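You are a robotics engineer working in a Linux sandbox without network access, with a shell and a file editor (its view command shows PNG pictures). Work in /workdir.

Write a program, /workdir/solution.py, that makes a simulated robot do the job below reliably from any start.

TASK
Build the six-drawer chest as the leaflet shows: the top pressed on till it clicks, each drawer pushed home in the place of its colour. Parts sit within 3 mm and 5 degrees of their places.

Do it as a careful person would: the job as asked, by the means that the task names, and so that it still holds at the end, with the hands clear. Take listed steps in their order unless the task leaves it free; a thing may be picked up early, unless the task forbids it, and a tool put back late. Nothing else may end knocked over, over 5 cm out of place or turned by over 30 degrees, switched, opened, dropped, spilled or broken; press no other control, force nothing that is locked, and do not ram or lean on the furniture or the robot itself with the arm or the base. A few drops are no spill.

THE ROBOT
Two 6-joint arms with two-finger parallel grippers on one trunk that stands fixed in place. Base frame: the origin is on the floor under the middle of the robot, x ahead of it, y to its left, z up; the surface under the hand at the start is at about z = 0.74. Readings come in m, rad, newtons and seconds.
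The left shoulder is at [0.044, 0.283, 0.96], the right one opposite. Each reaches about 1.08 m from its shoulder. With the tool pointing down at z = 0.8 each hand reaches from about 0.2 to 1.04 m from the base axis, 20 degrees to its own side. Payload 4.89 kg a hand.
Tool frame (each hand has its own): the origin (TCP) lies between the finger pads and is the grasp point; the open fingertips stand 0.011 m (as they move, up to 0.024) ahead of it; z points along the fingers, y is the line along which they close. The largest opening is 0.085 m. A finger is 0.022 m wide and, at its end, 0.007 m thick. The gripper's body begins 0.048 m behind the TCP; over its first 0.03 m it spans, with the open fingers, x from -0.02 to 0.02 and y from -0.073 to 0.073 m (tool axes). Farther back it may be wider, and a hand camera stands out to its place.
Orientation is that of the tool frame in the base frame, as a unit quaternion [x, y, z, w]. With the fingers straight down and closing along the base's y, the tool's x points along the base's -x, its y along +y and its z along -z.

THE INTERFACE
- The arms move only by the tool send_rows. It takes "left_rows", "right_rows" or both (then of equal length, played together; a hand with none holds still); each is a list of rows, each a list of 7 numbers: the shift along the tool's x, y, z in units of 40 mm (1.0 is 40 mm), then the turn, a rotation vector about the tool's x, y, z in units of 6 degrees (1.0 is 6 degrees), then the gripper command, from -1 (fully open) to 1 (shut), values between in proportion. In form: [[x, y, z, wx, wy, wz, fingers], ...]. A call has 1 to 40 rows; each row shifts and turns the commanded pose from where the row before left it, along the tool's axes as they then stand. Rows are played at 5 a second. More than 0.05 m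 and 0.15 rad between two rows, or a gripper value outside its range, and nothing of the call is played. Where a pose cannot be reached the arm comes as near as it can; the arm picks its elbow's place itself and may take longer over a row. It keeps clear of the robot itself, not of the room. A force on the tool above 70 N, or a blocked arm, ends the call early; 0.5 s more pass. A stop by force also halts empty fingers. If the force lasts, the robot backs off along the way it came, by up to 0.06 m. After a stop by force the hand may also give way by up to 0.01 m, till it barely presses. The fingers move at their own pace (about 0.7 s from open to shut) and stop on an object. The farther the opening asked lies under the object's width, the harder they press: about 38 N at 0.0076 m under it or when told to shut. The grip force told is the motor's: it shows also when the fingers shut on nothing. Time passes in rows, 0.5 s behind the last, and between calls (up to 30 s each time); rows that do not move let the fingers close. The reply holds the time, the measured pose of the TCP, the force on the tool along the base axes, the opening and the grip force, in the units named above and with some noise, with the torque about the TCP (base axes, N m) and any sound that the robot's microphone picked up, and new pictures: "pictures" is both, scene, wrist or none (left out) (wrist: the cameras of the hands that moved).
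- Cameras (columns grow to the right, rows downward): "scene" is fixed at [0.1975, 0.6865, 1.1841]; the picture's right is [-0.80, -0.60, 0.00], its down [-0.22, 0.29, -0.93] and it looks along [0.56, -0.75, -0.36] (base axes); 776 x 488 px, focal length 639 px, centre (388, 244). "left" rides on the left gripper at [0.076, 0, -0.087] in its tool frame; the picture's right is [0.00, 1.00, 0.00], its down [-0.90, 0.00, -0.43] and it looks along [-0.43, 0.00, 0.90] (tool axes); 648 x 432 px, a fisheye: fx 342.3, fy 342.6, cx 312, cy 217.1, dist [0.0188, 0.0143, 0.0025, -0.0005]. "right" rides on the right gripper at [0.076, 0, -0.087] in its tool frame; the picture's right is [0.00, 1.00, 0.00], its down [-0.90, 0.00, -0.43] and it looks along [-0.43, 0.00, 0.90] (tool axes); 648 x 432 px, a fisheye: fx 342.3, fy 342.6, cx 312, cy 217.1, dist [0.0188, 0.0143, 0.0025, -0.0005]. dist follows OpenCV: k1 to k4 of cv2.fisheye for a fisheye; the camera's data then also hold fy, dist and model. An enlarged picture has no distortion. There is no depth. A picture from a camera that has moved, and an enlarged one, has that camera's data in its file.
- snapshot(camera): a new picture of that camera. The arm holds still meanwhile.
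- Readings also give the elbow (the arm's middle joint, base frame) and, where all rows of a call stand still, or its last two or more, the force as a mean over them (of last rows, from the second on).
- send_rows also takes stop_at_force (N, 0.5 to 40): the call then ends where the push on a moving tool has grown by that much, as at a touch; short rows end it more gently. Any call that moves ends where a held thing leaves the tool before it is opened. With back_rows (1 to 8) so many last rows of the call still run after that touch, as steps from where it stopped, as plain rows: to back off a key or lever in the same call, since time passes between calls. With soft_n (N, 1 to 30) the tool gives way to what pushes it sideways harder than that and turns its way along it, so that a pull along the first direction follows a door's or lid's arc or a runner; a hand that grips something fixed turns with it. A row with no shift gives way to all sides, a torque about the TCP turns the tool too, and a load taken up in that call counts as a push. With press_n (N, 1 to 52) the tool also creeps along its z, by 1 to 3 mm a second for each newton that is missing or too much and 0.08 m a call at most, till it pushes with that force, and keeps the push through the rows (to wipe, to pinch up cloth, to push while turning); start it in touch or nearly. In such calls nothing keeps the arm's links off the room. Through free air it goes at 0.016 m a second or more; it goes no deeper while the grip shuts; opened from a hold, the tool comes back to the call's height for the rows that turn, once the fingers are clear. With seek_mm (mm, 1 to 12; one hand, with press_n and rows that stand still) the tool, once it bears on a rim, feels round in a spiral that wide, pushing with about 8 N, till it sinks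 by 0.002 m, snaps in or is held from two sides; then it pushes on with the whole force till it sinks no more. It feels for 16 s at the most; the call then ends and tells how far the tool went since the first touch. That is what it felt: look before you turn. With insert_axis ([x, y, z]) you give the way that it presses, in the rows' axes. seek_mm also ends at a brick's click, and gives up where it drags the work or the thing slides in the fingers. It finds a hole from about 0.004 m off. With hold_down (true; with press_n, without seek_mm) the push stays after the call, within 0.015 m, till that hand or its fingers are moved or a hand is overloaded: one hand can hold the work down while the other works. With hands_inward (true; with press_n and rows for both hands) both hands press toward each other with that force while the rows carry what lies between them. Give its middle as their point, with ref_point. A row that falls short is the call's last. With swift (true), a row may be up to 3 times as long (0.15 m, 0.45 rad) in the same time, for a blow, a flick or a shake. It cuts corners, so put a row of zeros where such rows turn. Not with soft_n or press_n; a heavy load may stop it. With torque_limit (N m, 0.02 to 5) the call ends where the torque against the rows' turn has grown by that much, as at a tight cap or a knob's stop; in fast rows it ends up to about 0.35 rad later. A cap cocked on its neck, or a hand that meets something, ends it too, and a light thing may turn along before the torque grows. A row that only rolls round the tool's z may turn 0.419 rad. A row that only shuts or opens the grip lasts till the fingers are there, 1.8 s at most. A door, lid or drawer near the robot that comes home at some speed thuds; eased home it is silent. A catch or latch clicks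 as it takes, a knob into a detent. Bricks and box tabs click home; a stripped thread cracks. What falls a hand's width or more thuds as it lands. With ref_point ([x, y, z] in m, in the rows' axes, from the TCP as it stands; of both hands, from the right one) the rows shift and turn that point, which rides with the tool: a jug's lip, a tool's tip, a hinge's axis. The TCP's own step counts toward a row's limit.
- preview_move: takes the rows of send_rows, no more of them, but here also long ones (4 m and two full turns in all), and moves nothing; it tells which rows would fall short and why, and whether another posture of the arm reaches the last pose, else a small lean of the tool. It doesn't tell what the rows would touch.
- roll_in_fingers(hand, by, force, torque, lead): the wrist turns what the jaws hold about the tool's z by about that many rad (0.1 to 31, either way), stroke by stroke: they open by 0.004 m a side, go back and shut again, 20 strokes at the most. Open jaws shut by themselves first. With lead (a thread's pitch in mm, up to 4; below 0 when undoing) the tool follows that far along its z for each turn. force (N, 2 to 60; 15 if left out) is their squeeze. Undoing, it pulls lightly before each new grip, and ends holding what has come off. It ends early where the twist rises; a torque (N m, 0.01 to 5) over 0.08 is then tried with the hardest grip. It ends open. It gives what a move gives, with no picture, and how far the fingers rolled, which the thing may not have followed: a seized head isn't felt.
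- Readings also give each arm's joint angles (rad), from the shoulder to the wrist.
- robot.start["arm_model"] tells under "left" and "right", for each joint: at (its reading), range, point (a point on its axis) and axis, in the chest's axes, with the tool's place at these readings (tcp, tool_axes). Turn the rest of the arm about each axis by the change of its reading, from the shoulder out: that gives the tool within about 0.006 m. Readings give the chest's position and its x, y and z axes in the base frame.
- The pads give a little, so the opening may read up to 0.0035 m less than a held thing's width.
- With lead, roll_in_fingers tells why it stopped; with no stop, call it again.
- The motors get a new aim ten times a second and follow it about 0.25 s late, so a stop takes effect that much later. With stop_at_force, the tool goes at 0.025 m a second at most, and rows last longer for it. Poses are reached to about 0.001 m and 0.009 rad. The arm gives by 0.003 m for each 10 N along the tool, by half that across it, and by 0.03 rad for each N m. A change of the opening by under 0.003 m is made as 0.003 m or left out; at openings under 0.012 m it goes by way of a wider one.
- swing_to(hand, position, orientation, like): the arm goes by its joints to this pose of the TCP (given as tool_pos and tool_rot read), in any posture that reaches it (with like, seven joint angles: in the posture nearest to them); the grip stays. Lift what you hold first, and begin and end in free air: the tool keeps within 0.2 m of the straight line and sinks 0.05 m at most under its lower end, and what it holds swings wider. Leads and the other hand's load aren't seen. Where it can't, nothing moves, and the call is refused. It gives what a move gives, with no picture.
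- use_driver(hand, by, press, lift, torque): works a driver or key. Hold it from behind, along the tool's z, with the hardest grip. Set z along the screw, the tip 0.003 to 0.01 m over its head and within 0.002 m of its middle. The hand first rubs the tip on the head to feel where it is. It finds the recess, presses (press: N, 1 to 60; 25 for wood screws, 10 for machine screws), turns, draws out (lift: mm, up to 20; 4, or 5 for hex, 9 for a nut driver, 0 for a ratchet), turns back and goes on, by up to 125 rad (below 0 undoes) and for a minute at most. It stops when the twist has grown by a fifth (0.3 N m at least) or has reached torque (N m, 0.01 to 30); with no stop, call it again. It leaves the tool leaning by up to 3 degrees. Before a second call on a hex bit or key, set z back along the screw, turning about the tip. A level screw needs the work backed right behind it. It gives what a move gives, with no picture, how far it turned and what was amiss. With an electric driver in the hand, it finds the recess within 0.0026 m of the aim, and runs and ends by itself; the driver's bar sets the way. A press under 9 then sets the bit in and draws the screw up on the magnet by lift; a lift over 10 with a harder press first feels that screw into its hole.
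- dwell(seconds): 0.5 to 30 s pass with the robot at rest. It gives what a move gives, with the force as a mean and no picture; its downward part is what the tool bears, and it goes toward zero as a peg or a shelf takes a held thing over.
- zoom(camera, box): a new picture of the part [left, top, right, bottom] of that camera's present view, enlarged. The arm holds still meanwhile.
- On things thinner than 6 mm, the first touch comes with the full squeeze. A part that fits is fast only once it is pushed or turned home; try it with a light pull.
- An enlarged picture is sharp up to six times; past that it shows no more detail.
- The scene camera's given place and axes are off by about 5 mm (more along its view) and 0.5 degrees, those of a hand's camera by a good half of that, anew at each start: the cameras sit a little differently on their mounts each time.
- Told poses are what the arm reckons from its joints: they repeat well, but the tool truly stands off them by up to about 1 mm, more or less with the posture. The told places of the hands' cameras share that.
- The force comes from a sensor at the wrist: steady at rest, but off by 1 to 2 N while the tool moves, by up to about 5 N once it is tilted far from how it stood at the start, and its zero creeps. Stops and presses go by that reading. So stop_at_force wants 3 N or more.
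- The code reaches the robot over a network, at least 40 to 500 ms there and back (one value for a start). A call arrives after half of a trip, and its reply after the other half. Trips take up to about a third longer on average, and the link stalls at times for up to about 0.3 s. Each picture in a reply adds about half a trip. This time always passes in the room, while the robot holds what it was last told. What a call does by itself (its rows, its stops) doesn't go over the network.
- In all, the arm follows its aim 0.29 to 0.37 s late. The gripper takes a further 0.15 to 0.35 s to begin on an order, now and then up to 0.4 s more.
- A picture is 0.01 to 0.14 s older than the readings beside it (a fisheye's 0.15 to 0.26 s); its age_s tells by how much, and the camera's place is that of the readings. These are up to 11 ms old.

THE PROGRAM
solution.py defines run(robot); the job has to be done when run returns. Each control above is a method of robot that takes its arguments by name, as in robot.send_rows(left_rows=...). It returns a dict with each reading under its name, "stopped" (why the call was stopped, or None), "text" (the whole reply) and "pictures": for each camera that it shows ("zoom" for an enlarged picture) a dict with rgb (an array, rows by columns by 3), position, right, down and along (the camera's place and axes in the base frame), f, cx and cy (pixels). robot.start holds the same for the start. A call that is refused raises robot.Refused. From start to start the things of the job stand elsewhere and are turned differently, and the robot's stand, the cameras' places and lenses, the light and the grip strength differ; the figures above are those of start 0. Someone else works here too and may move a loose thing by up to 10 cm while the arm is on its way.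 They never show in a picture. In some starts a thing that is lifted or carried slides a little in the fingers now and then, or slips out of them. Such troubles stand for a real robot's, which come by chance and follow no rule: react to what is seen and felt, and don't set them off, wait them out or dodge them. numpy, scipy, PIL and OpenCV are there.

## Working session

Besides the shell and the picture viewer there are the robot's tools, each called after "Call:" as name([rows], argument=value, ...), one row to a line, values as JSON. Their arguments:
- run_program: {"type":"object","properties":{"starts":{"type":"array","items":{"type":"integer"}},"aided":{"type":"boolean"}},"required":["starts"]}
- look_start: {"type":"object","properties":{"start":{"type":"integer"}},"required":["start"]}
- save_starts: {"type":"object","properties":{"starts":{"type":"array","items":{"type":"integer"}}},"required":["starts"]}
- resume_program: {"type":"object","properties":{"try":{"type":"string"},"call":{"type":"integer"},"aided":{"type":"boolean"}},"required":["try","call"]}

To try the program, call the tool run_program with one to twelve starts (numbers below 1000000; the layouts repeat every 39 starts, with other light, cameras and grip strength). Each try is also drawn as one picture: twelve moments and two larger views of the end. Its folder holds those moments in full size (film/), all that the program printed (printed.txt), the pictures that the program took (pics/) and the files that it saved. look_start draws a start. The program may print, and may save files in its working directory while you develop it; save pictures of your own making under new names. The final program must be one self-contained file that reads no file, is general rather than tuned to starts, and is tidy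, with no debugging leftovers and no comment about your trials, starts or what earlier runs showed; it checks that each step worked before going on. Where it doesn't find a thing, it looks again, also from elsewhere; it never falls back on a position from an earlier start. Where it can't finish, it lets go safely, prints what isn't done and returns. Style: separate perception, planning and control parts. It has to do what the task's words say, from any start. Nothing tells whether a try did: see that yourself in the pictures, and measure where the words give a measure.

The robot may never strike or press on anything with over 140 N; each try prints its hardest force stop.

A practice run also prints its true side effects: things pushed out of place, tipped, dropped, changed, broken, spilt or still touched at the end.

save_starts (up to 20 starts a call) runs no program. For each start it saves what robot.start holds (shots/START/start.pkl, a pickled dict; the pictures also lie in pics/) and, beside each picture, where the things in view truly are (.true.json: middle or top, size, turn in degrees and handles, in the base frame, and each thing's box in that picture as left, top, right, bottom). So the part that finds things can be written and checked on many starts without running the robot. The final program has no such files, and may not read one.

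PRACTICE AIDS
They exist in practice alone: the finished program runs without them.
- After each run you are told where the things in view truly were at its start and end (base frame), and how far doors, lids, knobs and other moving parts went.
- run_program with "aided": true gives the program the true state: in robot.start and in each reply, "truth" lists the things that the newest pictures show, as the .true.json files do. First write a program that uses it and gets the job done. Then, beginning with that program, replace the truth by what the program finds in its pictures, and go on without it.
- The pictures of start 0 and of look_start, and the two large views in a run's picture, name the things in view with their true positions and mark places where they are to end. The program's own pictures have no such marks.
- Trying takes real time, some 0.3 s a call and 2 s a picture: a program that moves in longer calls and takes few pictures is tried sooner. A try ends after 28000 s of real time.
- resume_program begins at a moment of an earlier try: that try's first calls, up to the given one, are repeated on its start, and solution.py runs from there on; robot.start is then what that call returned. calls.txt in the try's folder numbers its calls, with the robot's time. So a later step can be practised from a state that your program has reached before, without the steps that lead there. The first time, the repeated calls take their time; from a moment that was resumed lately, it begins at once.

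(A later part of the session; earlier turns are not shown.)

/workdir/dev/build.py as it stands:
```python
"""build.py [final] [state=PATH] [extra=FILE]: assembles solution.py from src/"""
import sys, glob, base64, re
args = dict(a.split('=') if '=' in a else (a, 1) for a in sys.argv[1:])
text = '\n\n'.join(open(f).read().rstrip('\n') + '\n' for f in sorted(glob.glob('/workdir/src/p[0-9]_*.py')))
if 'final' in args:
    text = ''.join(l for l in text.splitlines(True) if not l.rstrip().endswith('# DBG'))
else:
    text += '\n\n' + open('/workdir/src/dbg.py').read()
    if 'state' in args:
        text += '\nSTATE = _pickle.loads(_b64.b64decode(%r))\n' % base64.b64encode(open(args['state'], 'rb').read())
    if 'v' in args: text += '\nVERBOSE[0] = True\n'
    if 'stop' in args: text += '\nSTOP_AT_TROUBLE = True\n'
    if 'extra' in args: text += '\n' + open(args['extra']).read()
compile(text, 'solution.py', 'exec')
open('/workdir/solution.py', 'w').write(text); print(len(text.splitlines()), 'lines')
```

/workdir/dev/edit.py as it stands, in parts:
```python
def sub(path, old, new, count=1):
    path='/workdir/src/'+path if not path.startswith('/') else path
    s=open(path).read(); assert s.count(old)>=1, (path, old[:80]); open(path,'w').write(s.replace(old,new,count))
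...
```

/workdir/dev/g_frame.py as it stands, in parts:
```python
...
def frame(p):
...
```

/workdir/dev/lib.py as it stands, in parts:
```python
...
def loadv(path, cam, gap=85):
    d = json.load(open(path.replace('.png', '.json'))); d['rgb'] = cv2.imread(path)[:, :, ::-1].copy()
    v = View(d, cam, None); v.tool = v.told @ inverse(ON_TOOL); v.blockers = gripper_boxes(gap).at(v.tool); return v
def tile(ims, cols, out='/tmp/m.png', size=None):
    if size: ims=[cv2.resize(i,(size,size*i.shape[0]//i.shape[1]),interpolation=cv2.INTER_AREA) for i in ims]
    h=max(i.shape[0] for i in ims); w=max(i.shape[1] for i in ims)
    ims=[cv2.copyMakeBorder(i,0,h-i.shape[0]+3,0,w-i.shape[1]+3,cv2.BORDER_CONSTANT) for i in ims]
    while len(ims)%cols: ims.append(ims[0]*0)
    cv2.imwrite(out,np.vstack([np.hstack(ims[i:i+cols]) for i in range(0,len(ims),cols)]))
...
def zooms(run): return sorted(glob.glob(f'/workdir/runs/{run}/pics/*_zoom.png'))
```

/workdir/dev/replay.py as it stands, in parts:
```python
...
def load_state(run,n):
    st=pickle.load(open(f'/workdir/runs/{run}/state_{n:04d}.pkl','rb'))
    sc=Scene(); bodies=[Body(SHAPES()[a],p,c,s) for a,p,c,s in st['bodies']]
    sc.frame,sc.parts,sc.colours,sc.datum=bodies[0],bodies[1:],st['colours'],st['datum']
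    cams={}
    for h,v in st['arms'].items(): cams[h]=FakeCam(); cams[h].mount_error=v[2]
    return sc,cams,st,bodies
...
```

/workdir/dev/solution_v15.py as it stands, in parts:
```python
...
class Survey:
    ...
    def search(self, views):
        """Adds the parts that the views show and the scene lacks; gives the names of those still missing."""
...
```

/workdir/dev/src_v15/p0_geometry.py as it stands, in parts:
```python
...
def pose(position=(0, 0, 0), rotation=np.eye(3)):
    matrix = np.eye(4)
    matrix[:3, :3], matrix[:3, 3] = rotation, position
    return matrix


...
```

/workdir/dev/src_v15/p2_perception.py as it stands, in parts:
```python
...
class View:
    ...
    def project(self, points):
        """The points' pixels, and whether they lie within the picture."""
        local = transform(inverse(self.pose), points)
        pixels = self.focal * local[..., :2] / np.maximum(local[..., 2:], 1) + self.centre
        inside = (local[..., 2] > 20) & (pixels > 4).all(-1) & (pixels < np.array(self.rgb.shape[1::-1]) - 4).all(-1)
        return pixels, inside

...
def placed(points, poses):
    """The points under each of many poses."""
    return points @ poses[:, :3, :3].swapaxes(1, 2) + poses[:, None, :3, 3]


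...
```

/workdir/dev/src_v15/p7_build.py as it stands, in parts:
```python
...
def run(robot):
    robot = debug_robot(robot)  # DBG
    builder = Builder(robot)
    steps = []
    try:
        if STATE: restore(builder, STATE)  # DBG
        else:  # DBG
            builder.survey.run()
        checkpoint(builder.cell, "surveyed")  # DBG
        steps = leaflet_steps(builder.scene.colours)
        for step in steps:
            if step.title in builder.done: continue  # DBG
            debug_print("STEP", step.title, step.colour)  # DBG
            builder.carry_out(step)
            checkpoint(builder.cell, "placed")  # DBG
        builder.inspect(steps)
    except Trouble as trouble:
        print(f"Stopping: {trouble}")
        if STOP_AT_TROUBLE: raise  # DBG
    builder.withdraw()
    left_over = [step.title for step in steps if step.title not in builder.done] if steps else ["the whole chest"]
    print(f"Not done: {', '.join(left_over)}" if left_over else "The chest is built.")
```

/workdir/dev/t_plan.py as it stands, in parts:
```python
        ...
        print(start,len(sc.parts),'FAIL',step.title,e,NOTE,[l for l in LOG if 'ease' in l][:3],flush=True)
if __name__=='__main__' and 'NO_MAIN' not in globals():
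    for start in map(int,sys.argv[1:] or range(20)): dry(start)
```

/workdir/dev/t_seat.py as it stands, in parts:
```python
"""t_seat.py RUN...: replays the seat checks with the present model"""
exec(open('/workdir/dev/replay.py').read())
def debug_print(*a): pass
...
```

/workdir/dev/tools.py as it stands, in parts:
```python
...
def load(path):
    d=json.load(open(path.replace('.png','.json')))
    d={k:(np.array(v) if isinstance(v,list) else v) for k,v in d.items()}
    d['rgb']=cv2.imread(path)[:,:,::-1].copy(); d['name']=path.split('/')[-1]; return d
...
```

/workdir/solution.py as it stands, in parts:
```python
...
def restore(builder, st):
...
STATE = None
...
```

```bash
cd /workdir; cat dev/edit.py dev/lib.py dev/replay.py dev/x_drop.py dev/fake.py; cat dev/plan_all.sh; nproc; free -g | head -2; ls runs | tail -30
```

```text
def sub(path, old, new, count=1):
    path='/workdir/src/'+path if not path.startswith('/') else path
    s=open(path).read(); assert s.count(old)>=1, (path, old[:80]); open(path,'w').write(s.replace(old,new,count))
def between(path, first, last, new):
    path='/workdir/src/'+path if not path.startswith('/') else path
    s=open(path).read(); a=s.index(first); b=s.index(last,a) if last else len(s); open(path,'w').write(s[:a]+new+s[b:])
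"""offline access to the program's parts"""
import glob, json, sys, pickle, time
for _f in sorted(glob.glob('/workdir/src/p[0-9]_*.py'))+['/workdir/src/dbg.py']:
    exec(compile(open(_f).read(), _f, 'exec'))
np.set_printoptions(precision=2, suppress=True, linewidth=160)
class FakeCam:
    def __init__(s, c=None):
        s.mount_error = np.eye(4) if c is None else pose(np.array(c[:3])*1000) @ turn(*np.degrees(c[3:]))
ON_TOOL = pose((76,0,-87), Rotation.from_matrix(np.array([[0,1,0],[-.9026,0,-.4305],[-.4305,0,.9026]]).T).as_matrix())
def loadv(path, cam, gap=85):
    d = json.load(open(path.replace('.png', '.json'))); d['rgb'] = cv2.imread(path)[:, :, ::-1].copy()
    v = View(d, cam, None); v.tool = v.told @ inverse(ON_TOOL); v.blockers = gripper_boxes(gap).at(v.tool); return v
def tile(ims, cols, out='/tmp/m.png', size=None):
    if size: ims=[cv2.resize(i,(size,size*i.shape[0]//i.shape[1]),interpolation=cv2.INTER_AREA) for i in ims]
    h=max(i.shape[0] for i in ims); w=max(i.shape[1] for i in ims)
    ims=[cv2.copyMakeBorder(i,0,h-i.shape[0]+3,0,w-i.shape[1]+3,cv2.BORDER_CONSTANT) for i in ims]
    while len(ims)%cols: ims.append(ims[0]*0)
    cv2.imwrite(out,np.vstack([np.hstack(ims[i:i+cols]) for i in range(0,len(ims),cols)]))
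def debug_print(*a): print(*a)
def zooms(run): return sorted(glob.glob(f'/workdir/runs/{run}/pics/*_zoom.png'))
"""offline replay of the fits of a (non-resumed) run"""
exec(open('/workdir/dev/lib.py').read())
import re, os
def load_state(run,n):
    st=pickle.load(open(f'/workdir/runs/{run}/state_{n:04d}.pkl','rb'))
    sc=Scene(); bodies=[Body(SHAPES()[a],p,c,s) for a,p,c,s in st['bodies']]
    sc.frame,sc.parts,sc.colours,sc.datum=bodies[0],bodies[1:],st['colours'],st['datum']
    cams={}
    for h,v in st['arms'].items(): cams[h]=FakeCam(); cams[h].mount_error=v[2]
    return sc,cams,st,bodies
def zoom_map(run):
    calls=[int(l.split()[0]) for l in open(f'/workdir/runs/{run}/calls.txt') if l.strip().endswith('zoom')]
    files=sorted(zooms(run),key=lambda f:int(os.path.basename(f).split('_')[0]))
    return dict(zip(calls[-len(files):],files))
def events(run):
    """(kind, name, step title, [(call, hand, gap)], previous checkpoint, next 'placed' checkpoint, line)"""
    lines=open(f'/workdir/runs/{run}/log.txt').read().split('\n'); out=[]; n=0; gap={}; hand=None; title=None; prev=None
    zs=zoom_map(run)
    for i,l in enumerate(lines):
        m=re.search(r'#(\d+) t=\d+ (\w+) .* gap ([\d.]+)',l)
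        if m: n=int(m[1]); hand=m[2]; gap[hand]=float(m[3]); continue
        m=re.search(r'CHECKPOINT call (\d+)',l)
        if m: prev=int(m[1])
        m=re.search(r'STEP (the .*) (\w+)$',l)
        if m: title=m[1]
        m=re.search(r'\]   (seat|gauge|still there) ([a-z ]+) [\d.]+',l)
        if m:
            calls=[]
            while n+1 in zs and (not calls or m[1]=='gauge'): n+=1; calls.append(n)
            nxt=next((int(re.search(r'call (\d+)',k)[1]) for k in lines[i:] if 'CHECKPOINT' in k and 'placed' in k),None)
            out.append(dict(kind=m[1],name=m[2],title=title,calls=calls,gap=dict(gap),hand=hand,prev=prev,next=nxt,line=l))
    return out
def views_of(run,e,cams,holder=None):
    zs=zoom_map(run); first=holder or e['hand']; hands=[first,'left' if first=='right' else 'right']
    vs=[loadv(zs[c],cams[h],e['gap'].get(h,85)) for c,h in zip(e['calls'],hands)]
    B=Boxes.joined(v.blockers for v in vs)
    for v in vs: v.blockers=B
    return vs
def held_by(st): return next(h for h,v in st['arms'].items() if v[3] is not None)
def drop_on_way(cell, arm, goal, rng):
    corners = cell.route(arm, goal); poses = arm._path(corners, 30, 6, 1); k = int(rng.integers(2, len(poses) - 1))
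    tools = [arm.aim, *poses][:k + 4][:41]
    steps = np.array([np.concatenate(offset(*p)) for p in zip(tools, tools[1:])]) / (40, 40, 40, 6, 6, 6)
    opened = float(np.clip(1 - 2 * (arm.grip.width + 14) / FULL_OPENING, -1, 1))
    part, arm.held = arm.held, None
    arm._send([[*s, 1.0 if i < k - 2 else opened] for i, s in enumerate(steps.tolist())], tools[-1]); arm.command = opened
    cell.scene.parts.remove(part)
    debug_print("DROPPED", part.name, k, len(poses), describe(inverse(cell.scene.frame.pose) @ tools[min(k + 1, len(tools) - 1)] @ arm.in_hand))
    arm.move(shift(z=40) @ arm.aim)
def run(robot):
    rng = np.random.default_rng(int(robot.start["pictures"]["scene"]["rgb"].sum()))
    robot = debug_robot(robot); b = Builder(robot); cell, sc, h = b.cell, b.scene, b.handler
    b.survey.run(); checkpoint(cell, "surveyed")
    steps = leaflet_steps(sc.colours)
    for i in (13, 4, 5, 2, 3, 14, 1):
        step = steps[i]
        try:
            if step.shape is BACK:
                arm = b.fetch(step, BACK_GRIPS[:1], places=[]); goal = arm.from_own_side(shift(sc.frame.pose[0, 3] - 150, 0, sc.board_height + 150) @ turn(z=90))
            elif step.shape is UPRIGHT:
                arm = b.fetch_upright(step); goal = b.at(step.seat) @ shift(z=138)
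            elif step.shape is TOP:
                arm = b.fetch_top(step); goal = b.at(step.seat) @ shift(z=24)
            elif step.shape is SHELF:
                arm = b.needed(b.fetch(step, [shelf_grip(35)], places=[])); goal = b.at(step.seat) @ shift(-134, 0, 50)
            else:
                arm = b.needed(b.fetch(step, [drawer_grip(18, 0, 25, 68)], [p for p in sc.loose() if p.shape is DRAWER], places=[])); goal = b.at(step.seat) @ shift(-138, 0, 20)
            drop_on_way(cell, arm, arm.tool_for(goal), rng)
        except Trouble as t:
            debug_print("TROUBLE", t)
            if isinstance(t, Lost): sc.parts.remove(t.part)
            for arm in cell.arms.values():
                if arm.held: p = arm.held; arm.let_go(70); sc.parts.remove(p)
    b.stand_down(); checkpoint(cell, "dropped"); sc.surveyed = False
    for yaw, x in ((0, -80), (35, -40), (-35, -120), (0, -180)):
        for y in (-380, -220, -40, 180, 340):
            middle = transform(sc.frame.pose, (x, y, 20)); arm = cell.nearer_arm(middle); cell.park(cell.other(arm))
            cell.view_region(arm, middle, (170, 170), yaw)
    b.stand_down()
"""a kinematic stand-in for the robot, for checking plans offline"""
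exec(open('/workdir/dev/lib.py').read())
class FakeRobot:
    class Refused(Exception): pass
    def __init__(s, start):
        s.start=pickle.load(open(f'/workdir/shots/{start}/start.pkl','rb')); s.n=0; s.t=0; s.last=s.start
        s.T={h:pose(1000*np.array(s.start[h+'_tool_pos']),Rotation.from_quat(s.start[h+'_tool_rot']).as_matrix()) for h in('left','right')}; s.g={'left':-1,'right':-1}
    def snapshot(s,camera): return s.start
    def send_rows(s,pictures=None,**k):
        s.n+=1
        for h in s.T:
            for r in k.get(h+'_rows',[]):
                assert np.linalg.norm(r[:3])*40<=50 and np.linalg.norm(r[3:6])*6<=8.59, r
                s.T[h]=s.T[h]@pose(np.array(r[:3])*40)@turn(*np.array(r[3:6])*6); s.g[h]=r[6]; s.t+=.2
        s.t+=.7; o=dict(stopped=None,text='time:',time=s.t)
        for h,T in s.T.items(): o.update({h+'_tool_pos':T[:3,3]/1000,h+'_tool_rot':Rotation.from_matrix(T[:3,:3]).as_quat(),h+'_ft_force':[0,0,0],h+'_ft_torque':[0,0,0],h+'_finger_gap':.0426*(1-s.g[h])})
        return o
def true_scene(start):
    th={}
    for t in json.load(open(f'/workdir/shots/{start}/pics/000_scene.true.json'))['things']: th[tuple(t['centre'])]=t
    for c in('left','right'):
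        for t in json.load(open(f'/workdir/shots/{start}/pics/000_{c}.true.json'))['things']: th[tuple(t['centre'])]=t
    sc=Scene()
    for t in th.values():
        n=t['name']; x,y,_=np.array(t['centre'])*1000; yaw=t['yaw']
        T=shift(x,y,752)@turn(z=yaw+90)
        if 'frame' in n: sc.frame=Body(FRAME,T)
        elif 'upright' in n: sc.parts.append(Body(UPRIGHT,T))
        elif 'back' in n: sc.parts.append(Body(BACK,T@turn(z=-90)))
        elif 'shelf' in n: sc.parts.append(Body(SHELF,T@shift(-57,0,12)))
        elif 'top' in n: sc.parts.append(Body(TOP,T))
        elif 'drawer' in n: sc.parts.append(Body(DRAWER,T@shift(-47,0,0),n.split()[1]))
    return sc
cd /workdir; (python3 dev/t_plan.py 0 1 2 3 4 5 6 7 8 9 > /tmp/a.txt 2>&1 & python3 dev/t_plan.py 10 11 12 13 14 15 16 17 18 19 > /tmp/b.txt 2>&1; wait); cat /tmp/a.txt /tmp/b.txt | cut -c1-260
2
               total        used        free      shared  buff/cache   available
Mem:               3           0           3           0           0           3
014_start5
015_start1
015_start10
015_start11
015_start12
015_start13
015_start3
015_start4
015_start5
015_start6
015_start7
015_start8
015_start9
016_start1
016_start10
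016_start11
016_start2
016_start3
016_start4
016_start9
017_start0
017_start12
017_start13
017_start14
017_start15
017_start16
017_start5
017_start6
017_start7
017_start8
```

```bash
cd /workdir; python3 - <<'E'
exec(open('dev/edit.py').read())
sub('p7_build.py','''    try:
        if STATE: restore(builder, STATE)  # DBG
        else:  # DBG
            builder.survey.run()
''','''    if STATE: builder.survey.run = lambda: restore(builder, STATE)  # DBG
    try:
        builder.survey.run()
''')
E
python3 dev/build.py final && cp solution.py dev/solution_v15.py && rm -rf dev/src_v15 && cp -r src dev/src_v15; grep -n "debug\|DBG" solution.py | head; ls runs/017_start0 runs/017_start0/film | head -60; df -h /workdir | tail -1
```

```text
1863 lines
runs/017_start0:
calls.txt
d001_there_red_drawer.jpg
d002_gauge_red_drawer.jpg
d003_there_top.jpg
d004_gauge_top.jpg
d005_there_shelf.jpg
d006_gauge_shelf.jpg
d007_there_upright.jpg
d008_gauge_upright.jpg
d009_there_back_sheet.jpg
d010_gauge_back_sheet.jpg
d011_there_blue_drawer.jpg
d012_there_upright.jpg
film
film.png
log.txt
pics
printed.txt
solution.py
state_0041.pkl
state_0105.pkl

runs/017_start0/film:
00_0s.png
01_20s.png
02_43s.png
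03_56s.png
04_87s.png
05_104s.png
06_125s.png
07_149s.png
08_175s.png
09_198s.png
10_236s.png
11_268s.png
/dev/vda        252G  3.8G   78G   5% /
```

```bash
cd /workdir; python3 - <<'E'
exec(open('dev/lib.py').read())
ims=[]
for s in (0,5,6,7):
    z=zooms(f'017_start{s}')[-20:]
    for f in z[:5][::-1]: 
        im=cv2.imread(f); ims.append(((im/255.)**0.8*255).astype(np.uint8))
tile(ims,5,'/tmp/m.png',400)
E
cat runs/017_start0/printed.txt | head; ls runs/017_start0/pics | tail -5
```

```text
176_zoom.png
180_zoom.json
180_zoom.png
182_zoom.json
182_zoom.png
```

View /tmp/m.png

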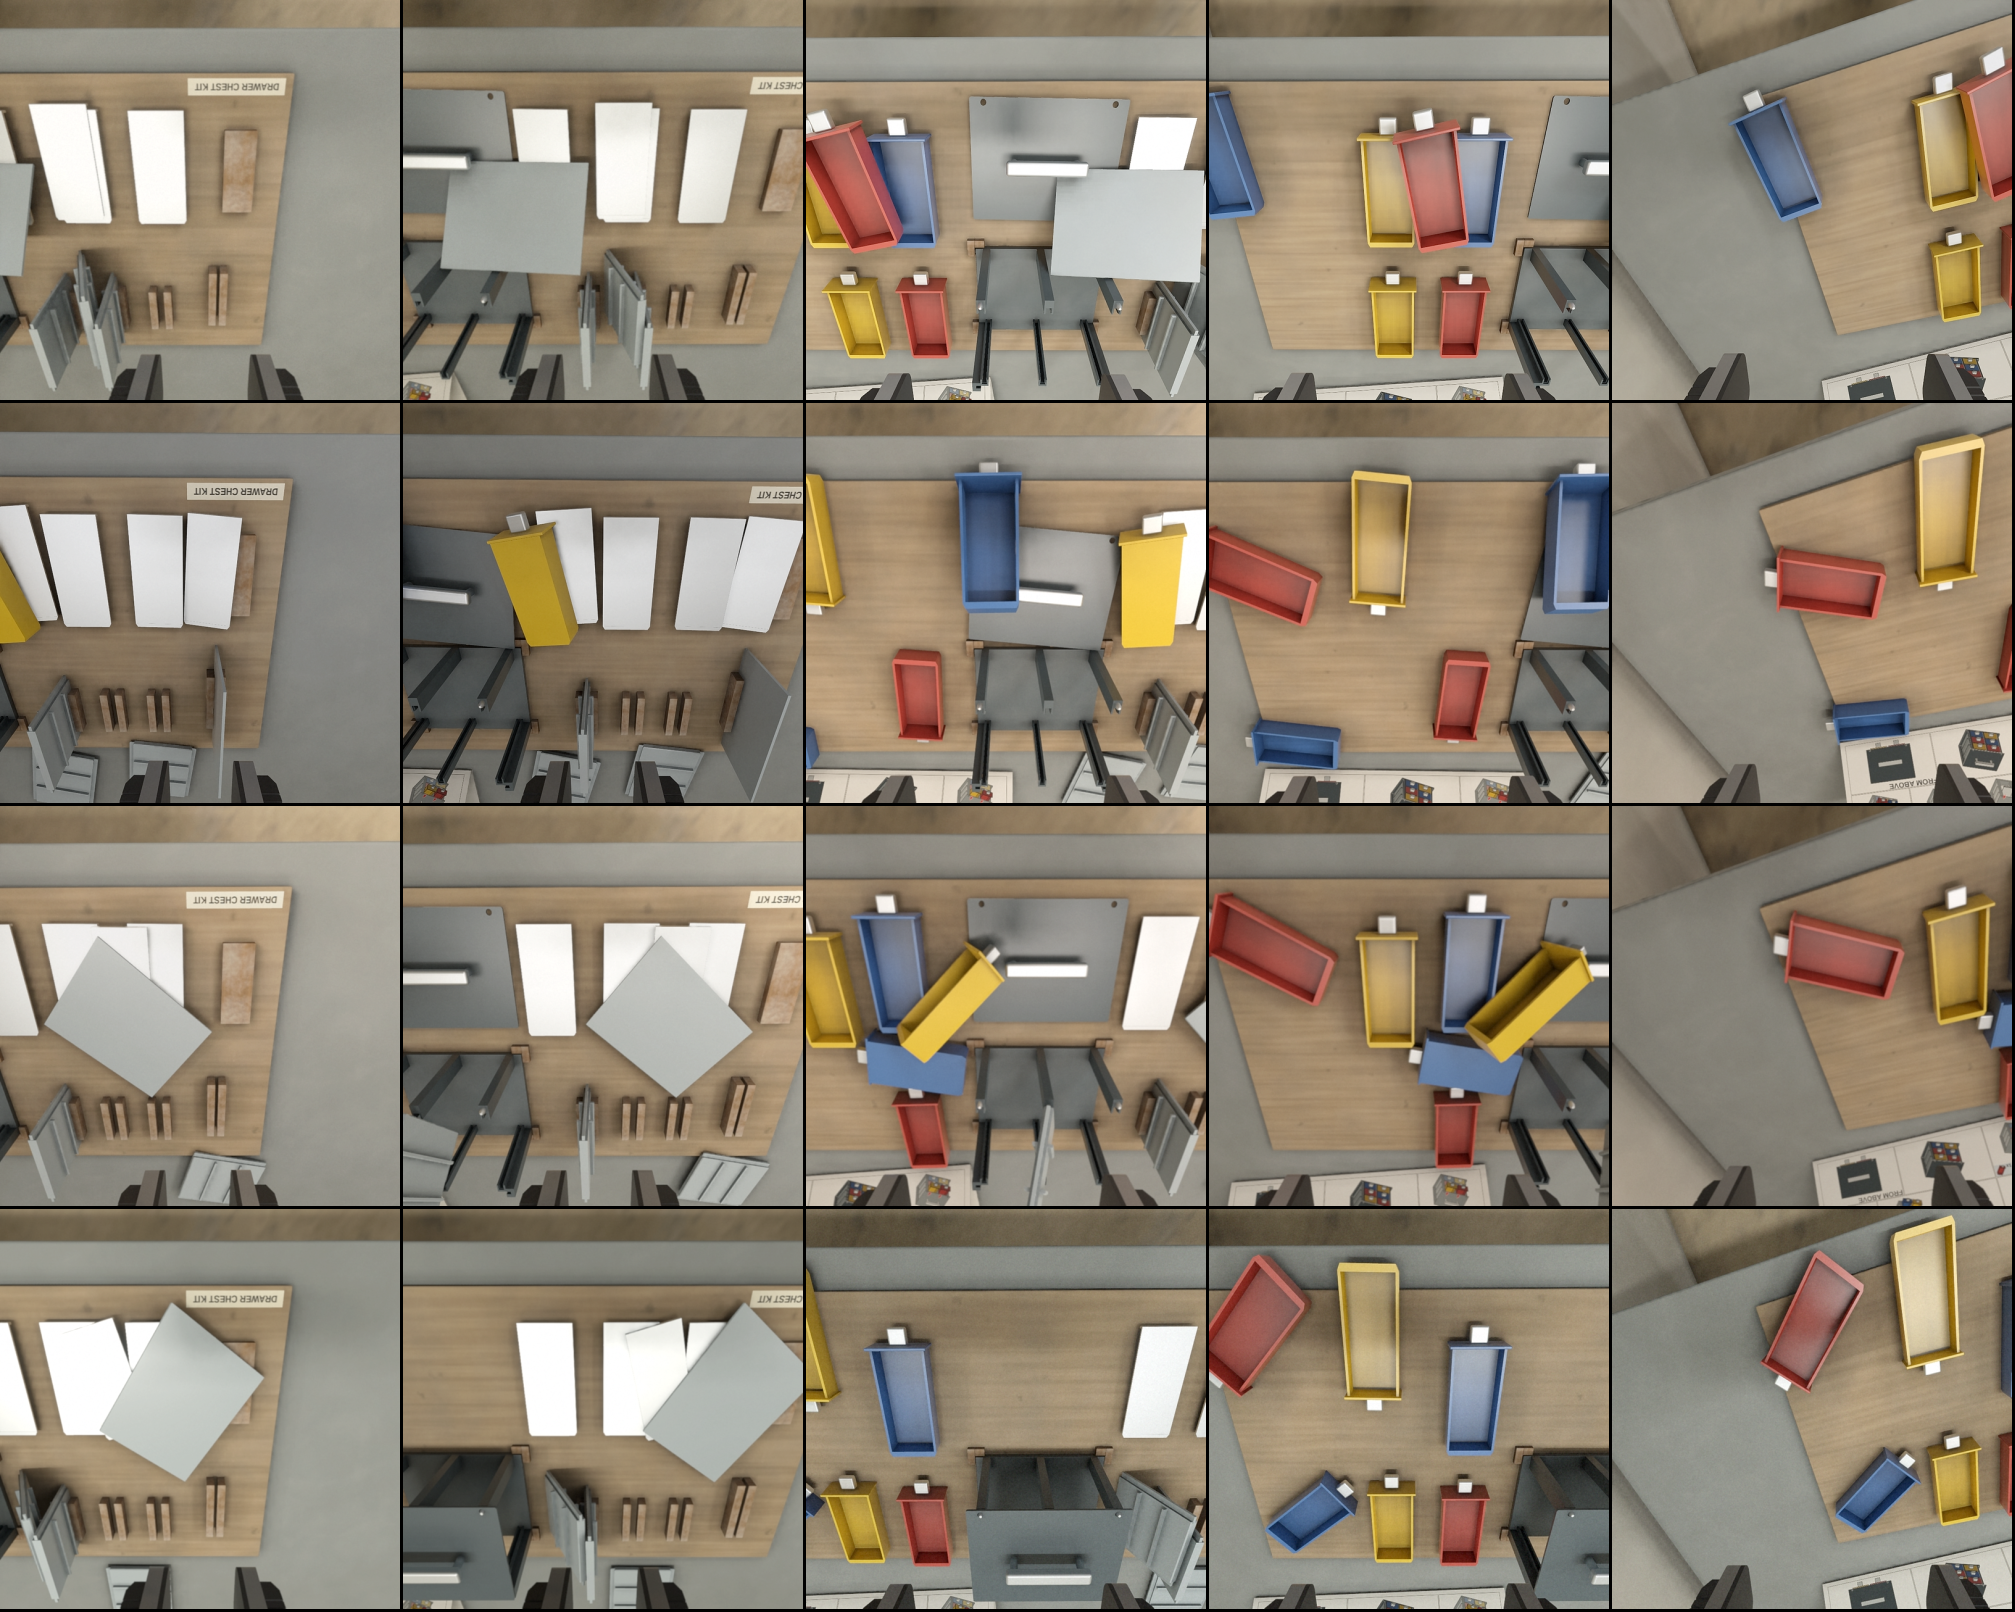

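```bash
cd /workdir
grep -h "candidate" runs/015_start*/log.txt | python3 -c "
import sys,re,collections,numpy as np
d=collections.defaultdict(list)
for l in sys.stdin:
    m=re.search(r'candidate ([a-z ]+) \(.*\[(.*)\]',l); d[m[1]].append(max(map(float,m[2].split())))
for k,v in d.items(): print(k,len(v),np.round(np.sort(v),2)[:25].tolist(), np.median(v))
"
python3 - <<'E'
import pickle,numpy as np
s=pickle.load(open('/workdir/shots/0/start.pkl','rb')); m=s['arm_model']['left']
for k in m: print(k,np.round(m[k],3).tolist())
E
head -c 1500 runs/017_start0/calls.txt | tail -c 400; grep DROPPED runs/017_start*/log.txt | cut -c6-150 | head -30
```

```text
frame 12 [0.71, 0.71, 0.72, 0.73, 0.73, 0.74, 0.74, 0.77, 0.77, 0.77, 0.78, 0.79] 0.74
drawer 151 [0.3, 0.37, 0.37, 0.37, 0.38, 0.39, 0.39, 0.4, 0.4, 0.41, 0.41, 0.42, 0.43, 0.43, 0.45, 0.54, 0.57, 0.62, 0.62, 0.65, 0.66, 0.67, 0.76, 0.76, 0.76] 0.88
upright 36 [0.71, 0.73, 0.74, 0.74, 0.74, 0.75, 0.75, 0.75, 0.76, 0.77, 0.77, 0.77, 0.77, 0.77, 0.77, 0.78, 0.78, 0.79, 0.79, 0.79, 0.79, 0.8, 0.8, 0.8, 0.8] 0.79
back sheet 32 [0.27, 0.27, 0.27, 0.28, 0.28, 0.3, 0.31, 0.31, 0.32, 0.33, 0.35, 0.35, 0.35, 0.36, 0.36, 0.37, 0.38, 0.39, 0.4, 0.81, 0.83, 0.83, 0.84, 0.84, 0.85] 0.375
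top 13 [0.92, 0.97, 0.97, 0.97, 0.97, 0.97, 0.98, 0.98, 0.98, 0.98, 0.98, 0.98, 0.98] 0.98
shelf 66 [0.63, 0.67, 0.69, 0.7, 0.74, 0.75, 0.78, 0.8, 0.81, 0.83, 0.89, 0.89, 0.9, 0.9, 0.9, 0.91, 0.91, 0.91, 0.91, 0.91, 0.92, 0.92, 0.93, 0.95, 0.95] 0.98
at [0.113, -0.055, 0.0, 1.693, 1.636, 1.571, 0.114]
range [[-2.967, 2.967], [-1.658, 1.955], [0.0, 0.0], [0.035, 2.862], [-1.152, 4.765], [-2.967, 2.967], [-3.054, 3.054]]
point [[0.06, 0.42, 0.0], [0.044, 0.283, 0.0], [0.044, 0.283, 0.0], [0.036, 0.416, 0.424], [0.424, 0.372, 0.398], [0.41, 0.246, 0.398], [0.509, 0.234, 0.298]]
axis [[0.0, 0.0, -1.0], [0.112, 0.994, 0.0], [0.0, 0.0, 0.0], [0.112, 0.994, 0.0], [-0.112, -0.994, 0.0], [0.994, -0.112, -0.002], [0.002, 0.0, 1.0]]
s
62 117.7 s send_rows
63 121.2 s send_rows
64 122.5 s send_rows
65 125.2 s send_rows
66 125.3 s zoom
67 126.7 s send_rows
68 130.2 s send_rows
69 132.1 s send_rows
70 134.2 s send_rows
71 134.2 s zoom
72 137.1 s send_rows
73 138.4 s send_rows
74 139.9 s send_rows
75 142.5 s send_rows
76 142.5 s zoom
77 144.0 s send_rows
78 147.2 s send_rows
79 148.7 s send_rows
80 150.8 s send_rows
81 150.9 s zoo017_start0/log.txt:[ 188] DROPPED red drawer 6 15 (-191.42 -136.63 85.45 | -0.12 0.07 0.06)
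017_start0/log.txt:[ 216] DROPPED top 6 15 (-103.09 0.35 175.52 | 0.04 -0.15 0.01)
017_start0/log.txt:[ 246] DROPPED shelf 7 14 (-196.21 148.53 87.25 | -0.08 -0.03 0.04)
017_start0/log.txt:[ 274] DROPPED upright 9 17 (11.82 147.77 173.87 | -0.01 0.02 -0.01)
017_start0/log.txt:[ 306] DROPPED back sheet 29 35 (-145.12 83.10 172.93 | -0.81 1.67 -86.76)
017_start12/log.txt:[ 199] DROPPED red drawer 10 17 (-189.70 -79.13 96.70 | -0.02 0.21 4.81)
017_start12/log.txt:[ 234] DROPPED top 10 15 (-0.00 0.00 175.73 | -0.00 0.00 -0.00)
017_start12/log.txt:[ 265] DROPPED shelf 12 14 (-194.35 32.90 98.00 | -0.00 0.00 -0.00)
017_start12/log.txt:[ 294] DROPPED upright 15 17 (-1.50 65.80 148.00 | -0.00 0.00 0.00)
017_start12/log.txt:[ 319] DROPPED back sheet 8 35 (-20.09 327.59 171.43 | 1.46 6.19 -12.98)
017_start12/log.txt:[ 350] DROPPED yellow drawer 14 22 (-182.73 -54.42 175.05 | 0.01 0.01 -0.33)
017_start12/log.txt:[ 382] DROPPED upright 12 17 (-1.50 0.00 174.08 | -0.00 0.00 0.00)
017_start13/log.txt:[ 191] DROPPED blue drawer 3 103 (71.17 -384.32 160.63 | 0.48 0.82 93.83)
017_start13/log.txt:[ 220] DROPPED top 7 15 (-78.02 -0.05 178.42 | -0.08 0.36 -0.05)
017_start13/log.txt:[ 251] DROPPED shelf 11 14 (-194.35 32.90 98.00 | -0.00 0.00 0.00)
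017_start13/log.txt:[ 274] DROPPED upright 5 17 (29.80 256.49 174.51 | -0.15 0.06 0.06)
017_start13/log.txt:[ 298] DROPPED back sheet 22 35 (-108.71 135.10 168.47 | -2.40 10.85 -63.30)
017_start13/log.txt:[ 330] DROPPED red drawer 18 22 (-199.35 -32.90 132.97 | 0.00 -0.00 -0.00)
017_start13/log.txt:[ 358] DROPPED upright 5 17 (29.55 194.44 174.61 | -0.14 -0.02 -0.04)
017_start14/log.txt:[ 221] DROPPED blue drawer 23 35 (-149.16 -66.41 176.12 | -1.94 5.60 20.73)
017_start14/log.txt:[ 252] DROPPED top 4 15 (-155.12 -0.73 174.93 | -0.08 0.16 0.09)
017_start14/log.txt:[ 305] DROPPED upright 12 17 (-1.50 65.80 174.16 | 0.00 0.00 -0.00)
017_start14/log.txt:[ 339] DROPPED back sheet 27 35 (-134.68 109.02 171.63 | -1.98 4.85 -80.39)
017_start14/log.txt:[ 372] DROPPED yellow drawer 12 21 (-162.16 -74.71 174.79 | 0.01 -0.00 0.00)
017_start14/log.txt:[ 401] DROPPED upright 14 17 (-1.50 -0.00 148.00 | -0.00 0.00 0.00)
017_start15/log.txt:[ 204] DROPPED blue drawer 14 25 (-146.40 -72.07 174.94 | 0.03 0.00 0.05)
017_start15/log.txt:[ 249] DROPPED top 50 52 (-36.37 -6.52 215.18 | -9.46 8.14 -27.46)
017_start15/log.txt:[ 280] DROPPED shelf 2 14 (-197.94 293.02 73.75 | -0.22 0.09 0.02)
017_start15/log.txt:[ 306] DROPPED upright 2 17 (33.84 284.01 144.78 | 0.23 0.82 0.26)
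017_start15/log.txt:[ 342] DROPPED back sheet 30 35 (-149.99 20.51 175.21 | -0.00 0.00 -90.04)Traceback (most recent call last):
  File "<stdin>", line 3, in <module>
    return _wrapfunc(a, 'round', decimals=decimals, out=out)
    return _wrapit(obj, method, *args, **kwds)
    result = getattr(arr, method)(*args, **kwds)
numpy._core._exceptions._UFuncOutputCastingError: Cannot cast ufunc 'multiply' output from dtype('float64') to dtype('bool') with casting rule 'same_kind'
```

```bash
cd /workdir; cat > dev/t_corner.py <<'E'
exec(open('/workdir/dev/replay.py').read())
def unit(v): return v/(np.linalg.norm(v,axis=-1,keepdims=True)+1e-9)
def picture_corners(view):
    det=cv2.createLineSegmentDetector()
    tones=np.uint8(np.clip(view.tones(0.6)-70,0,255))
    segs=np.concatenate([det.detect(np.ascontiguousarray(tones[...,c]))[0].reshape(-1,2,2) for c in (0,2)])+0.5
    segs=segs[np.linalg.norm(segs[:,1]-segs[:,0],axis=1)>18]
    segs=np.concatenate([segs,segs[:,::-1]])
    along=unit(segs[:,1]-segs[:,0])
    turning=along[:,None,0]*along[None,:,1]-along[:,None,1]*along[None,:,0]
    a,b=np.nonzero((np.linalg.norm(segs[:,None,0]-segs[None,:,0],axis=2)<13)&(turning>0.3))
    rays=np.concatenate([(segs-view.centre)/view.focal,np.ones((len(segs),2,1))],2)@view.pose[:3,:3].T
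    planes=unit(np.cross(rays[:,0],rays[:,1]))
    c=unit(np.cross(planes[a],planes[b]))
    c*=np.sign(c@view.pose[:3,2])[:,None]
    return c,np.stack([planes[a],planes[b]],1)
def space_corners(views,low,high):
    found=[]; pc={v:picture_corners(v) for v in views}
    for A,B in itertools.permutations(views,2):
        (ra,pa),(rb,pb)=pc[A],pc[B]; base=B.pose[:3,3]-A.pose[:3,3]
        if not 40<np.linalg.norm(base)<450: continue
        i,j=np.nonzero(np.abs(unit(np.cross(ra,base))@rb.T)<0.004)
        ra,pa,rb,pb=ra[i],pa[i],rb[j],pb[j]
        n=np.cross(ra,rb); depth=(np.cross(base,rb)*n).sum(1)/((n*n).sum(1)+1e-9)
        p=A.pose[:3,3]+depth[:,None]*ra
        crossed=np.cross(pa,pb); cond=np.linalg.norm(crossed,axis=2); k=cond.argmax(1); r=np.arange(len(k))
        d1=unit(crossed[r,k]); d2=unit(np.cross(d1,pa[r,1-k]))
        d=np.where((k==0)[:,None,None],np.stack([d1,d2],1),np.stack([d2,d1],1))
        d*=np.sign((np.cross(ra[:,None],d)*pa).sum(2))[...,None]
        ok=(p>low).all(1)&(p<high).all(1)&(cond.max(1)>0.1)&((unit(np.cross(rb[:,None],d))*pb).sum(2)>np.cos(np.radians(3))).all(1)
        T=np.tile(np.eye(4),(ok.sum(),1,1)); T[:,:3,3]=p[ok]; T[:,:3,:2]=d[ok].swapaxes(1,2); T[:,:3,2]=np.cross(d[ok,0],d[ok,1]); found.append(T)
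    return np.concatenate(found),pc
def get(s,n=20):
    run=f'017_start{s}'; k=max(int(f[-8:-4]) for f in glob.glob(f'/workdir/runs/{run}/state_*.pkl'))
    sc,cams,st,bodies=load_state(run,k); z=zooms(run)[-20:]; views=[]
    for f,(x,y) in zip(z,itertools.product((-80,-40,-120,-180),(-380,-220,-40,180,340))):
        views.append(loadv(f,cams['left' if sc.frame.pose[1,3]+y>0 else 'right']))
    return sc,views[:n]
if __name__=='__main__':
    sc,views=get(int(sys.argv[1]),int(sys.argv[2])); t=time.time(); f=sc.frame.pose[:3,3]
    C,pc=space_corners(views,f+(-350,-650,-16),f+(330,650,260)); print(len(C),[len(c[0]) for c in pc.values()],time.time()-t)
    ims=[]
    for v in views[:6]:
        im=((v.rgb[:,:,::-1]/255.)**0.8*255).astype(np.uint8).copy()
        px,ins=v.project(placed(np.array([(15,0,0),(0,0,0),(0,15,0)]),C))
        for q in px[ins.all(1)]: cv2.polylines(im,[np.int32(q*16)],False,(0,255,0),1,cv2.LINE_AA,4)
        ims.append(im)
    tile(ims,3)
E
python3 dev/t_corner.py 6 10
```

```text
36136 [465, 691, 630, 366, 373, 505, 969, 791, 391, 293] 0.7959010601043701
```

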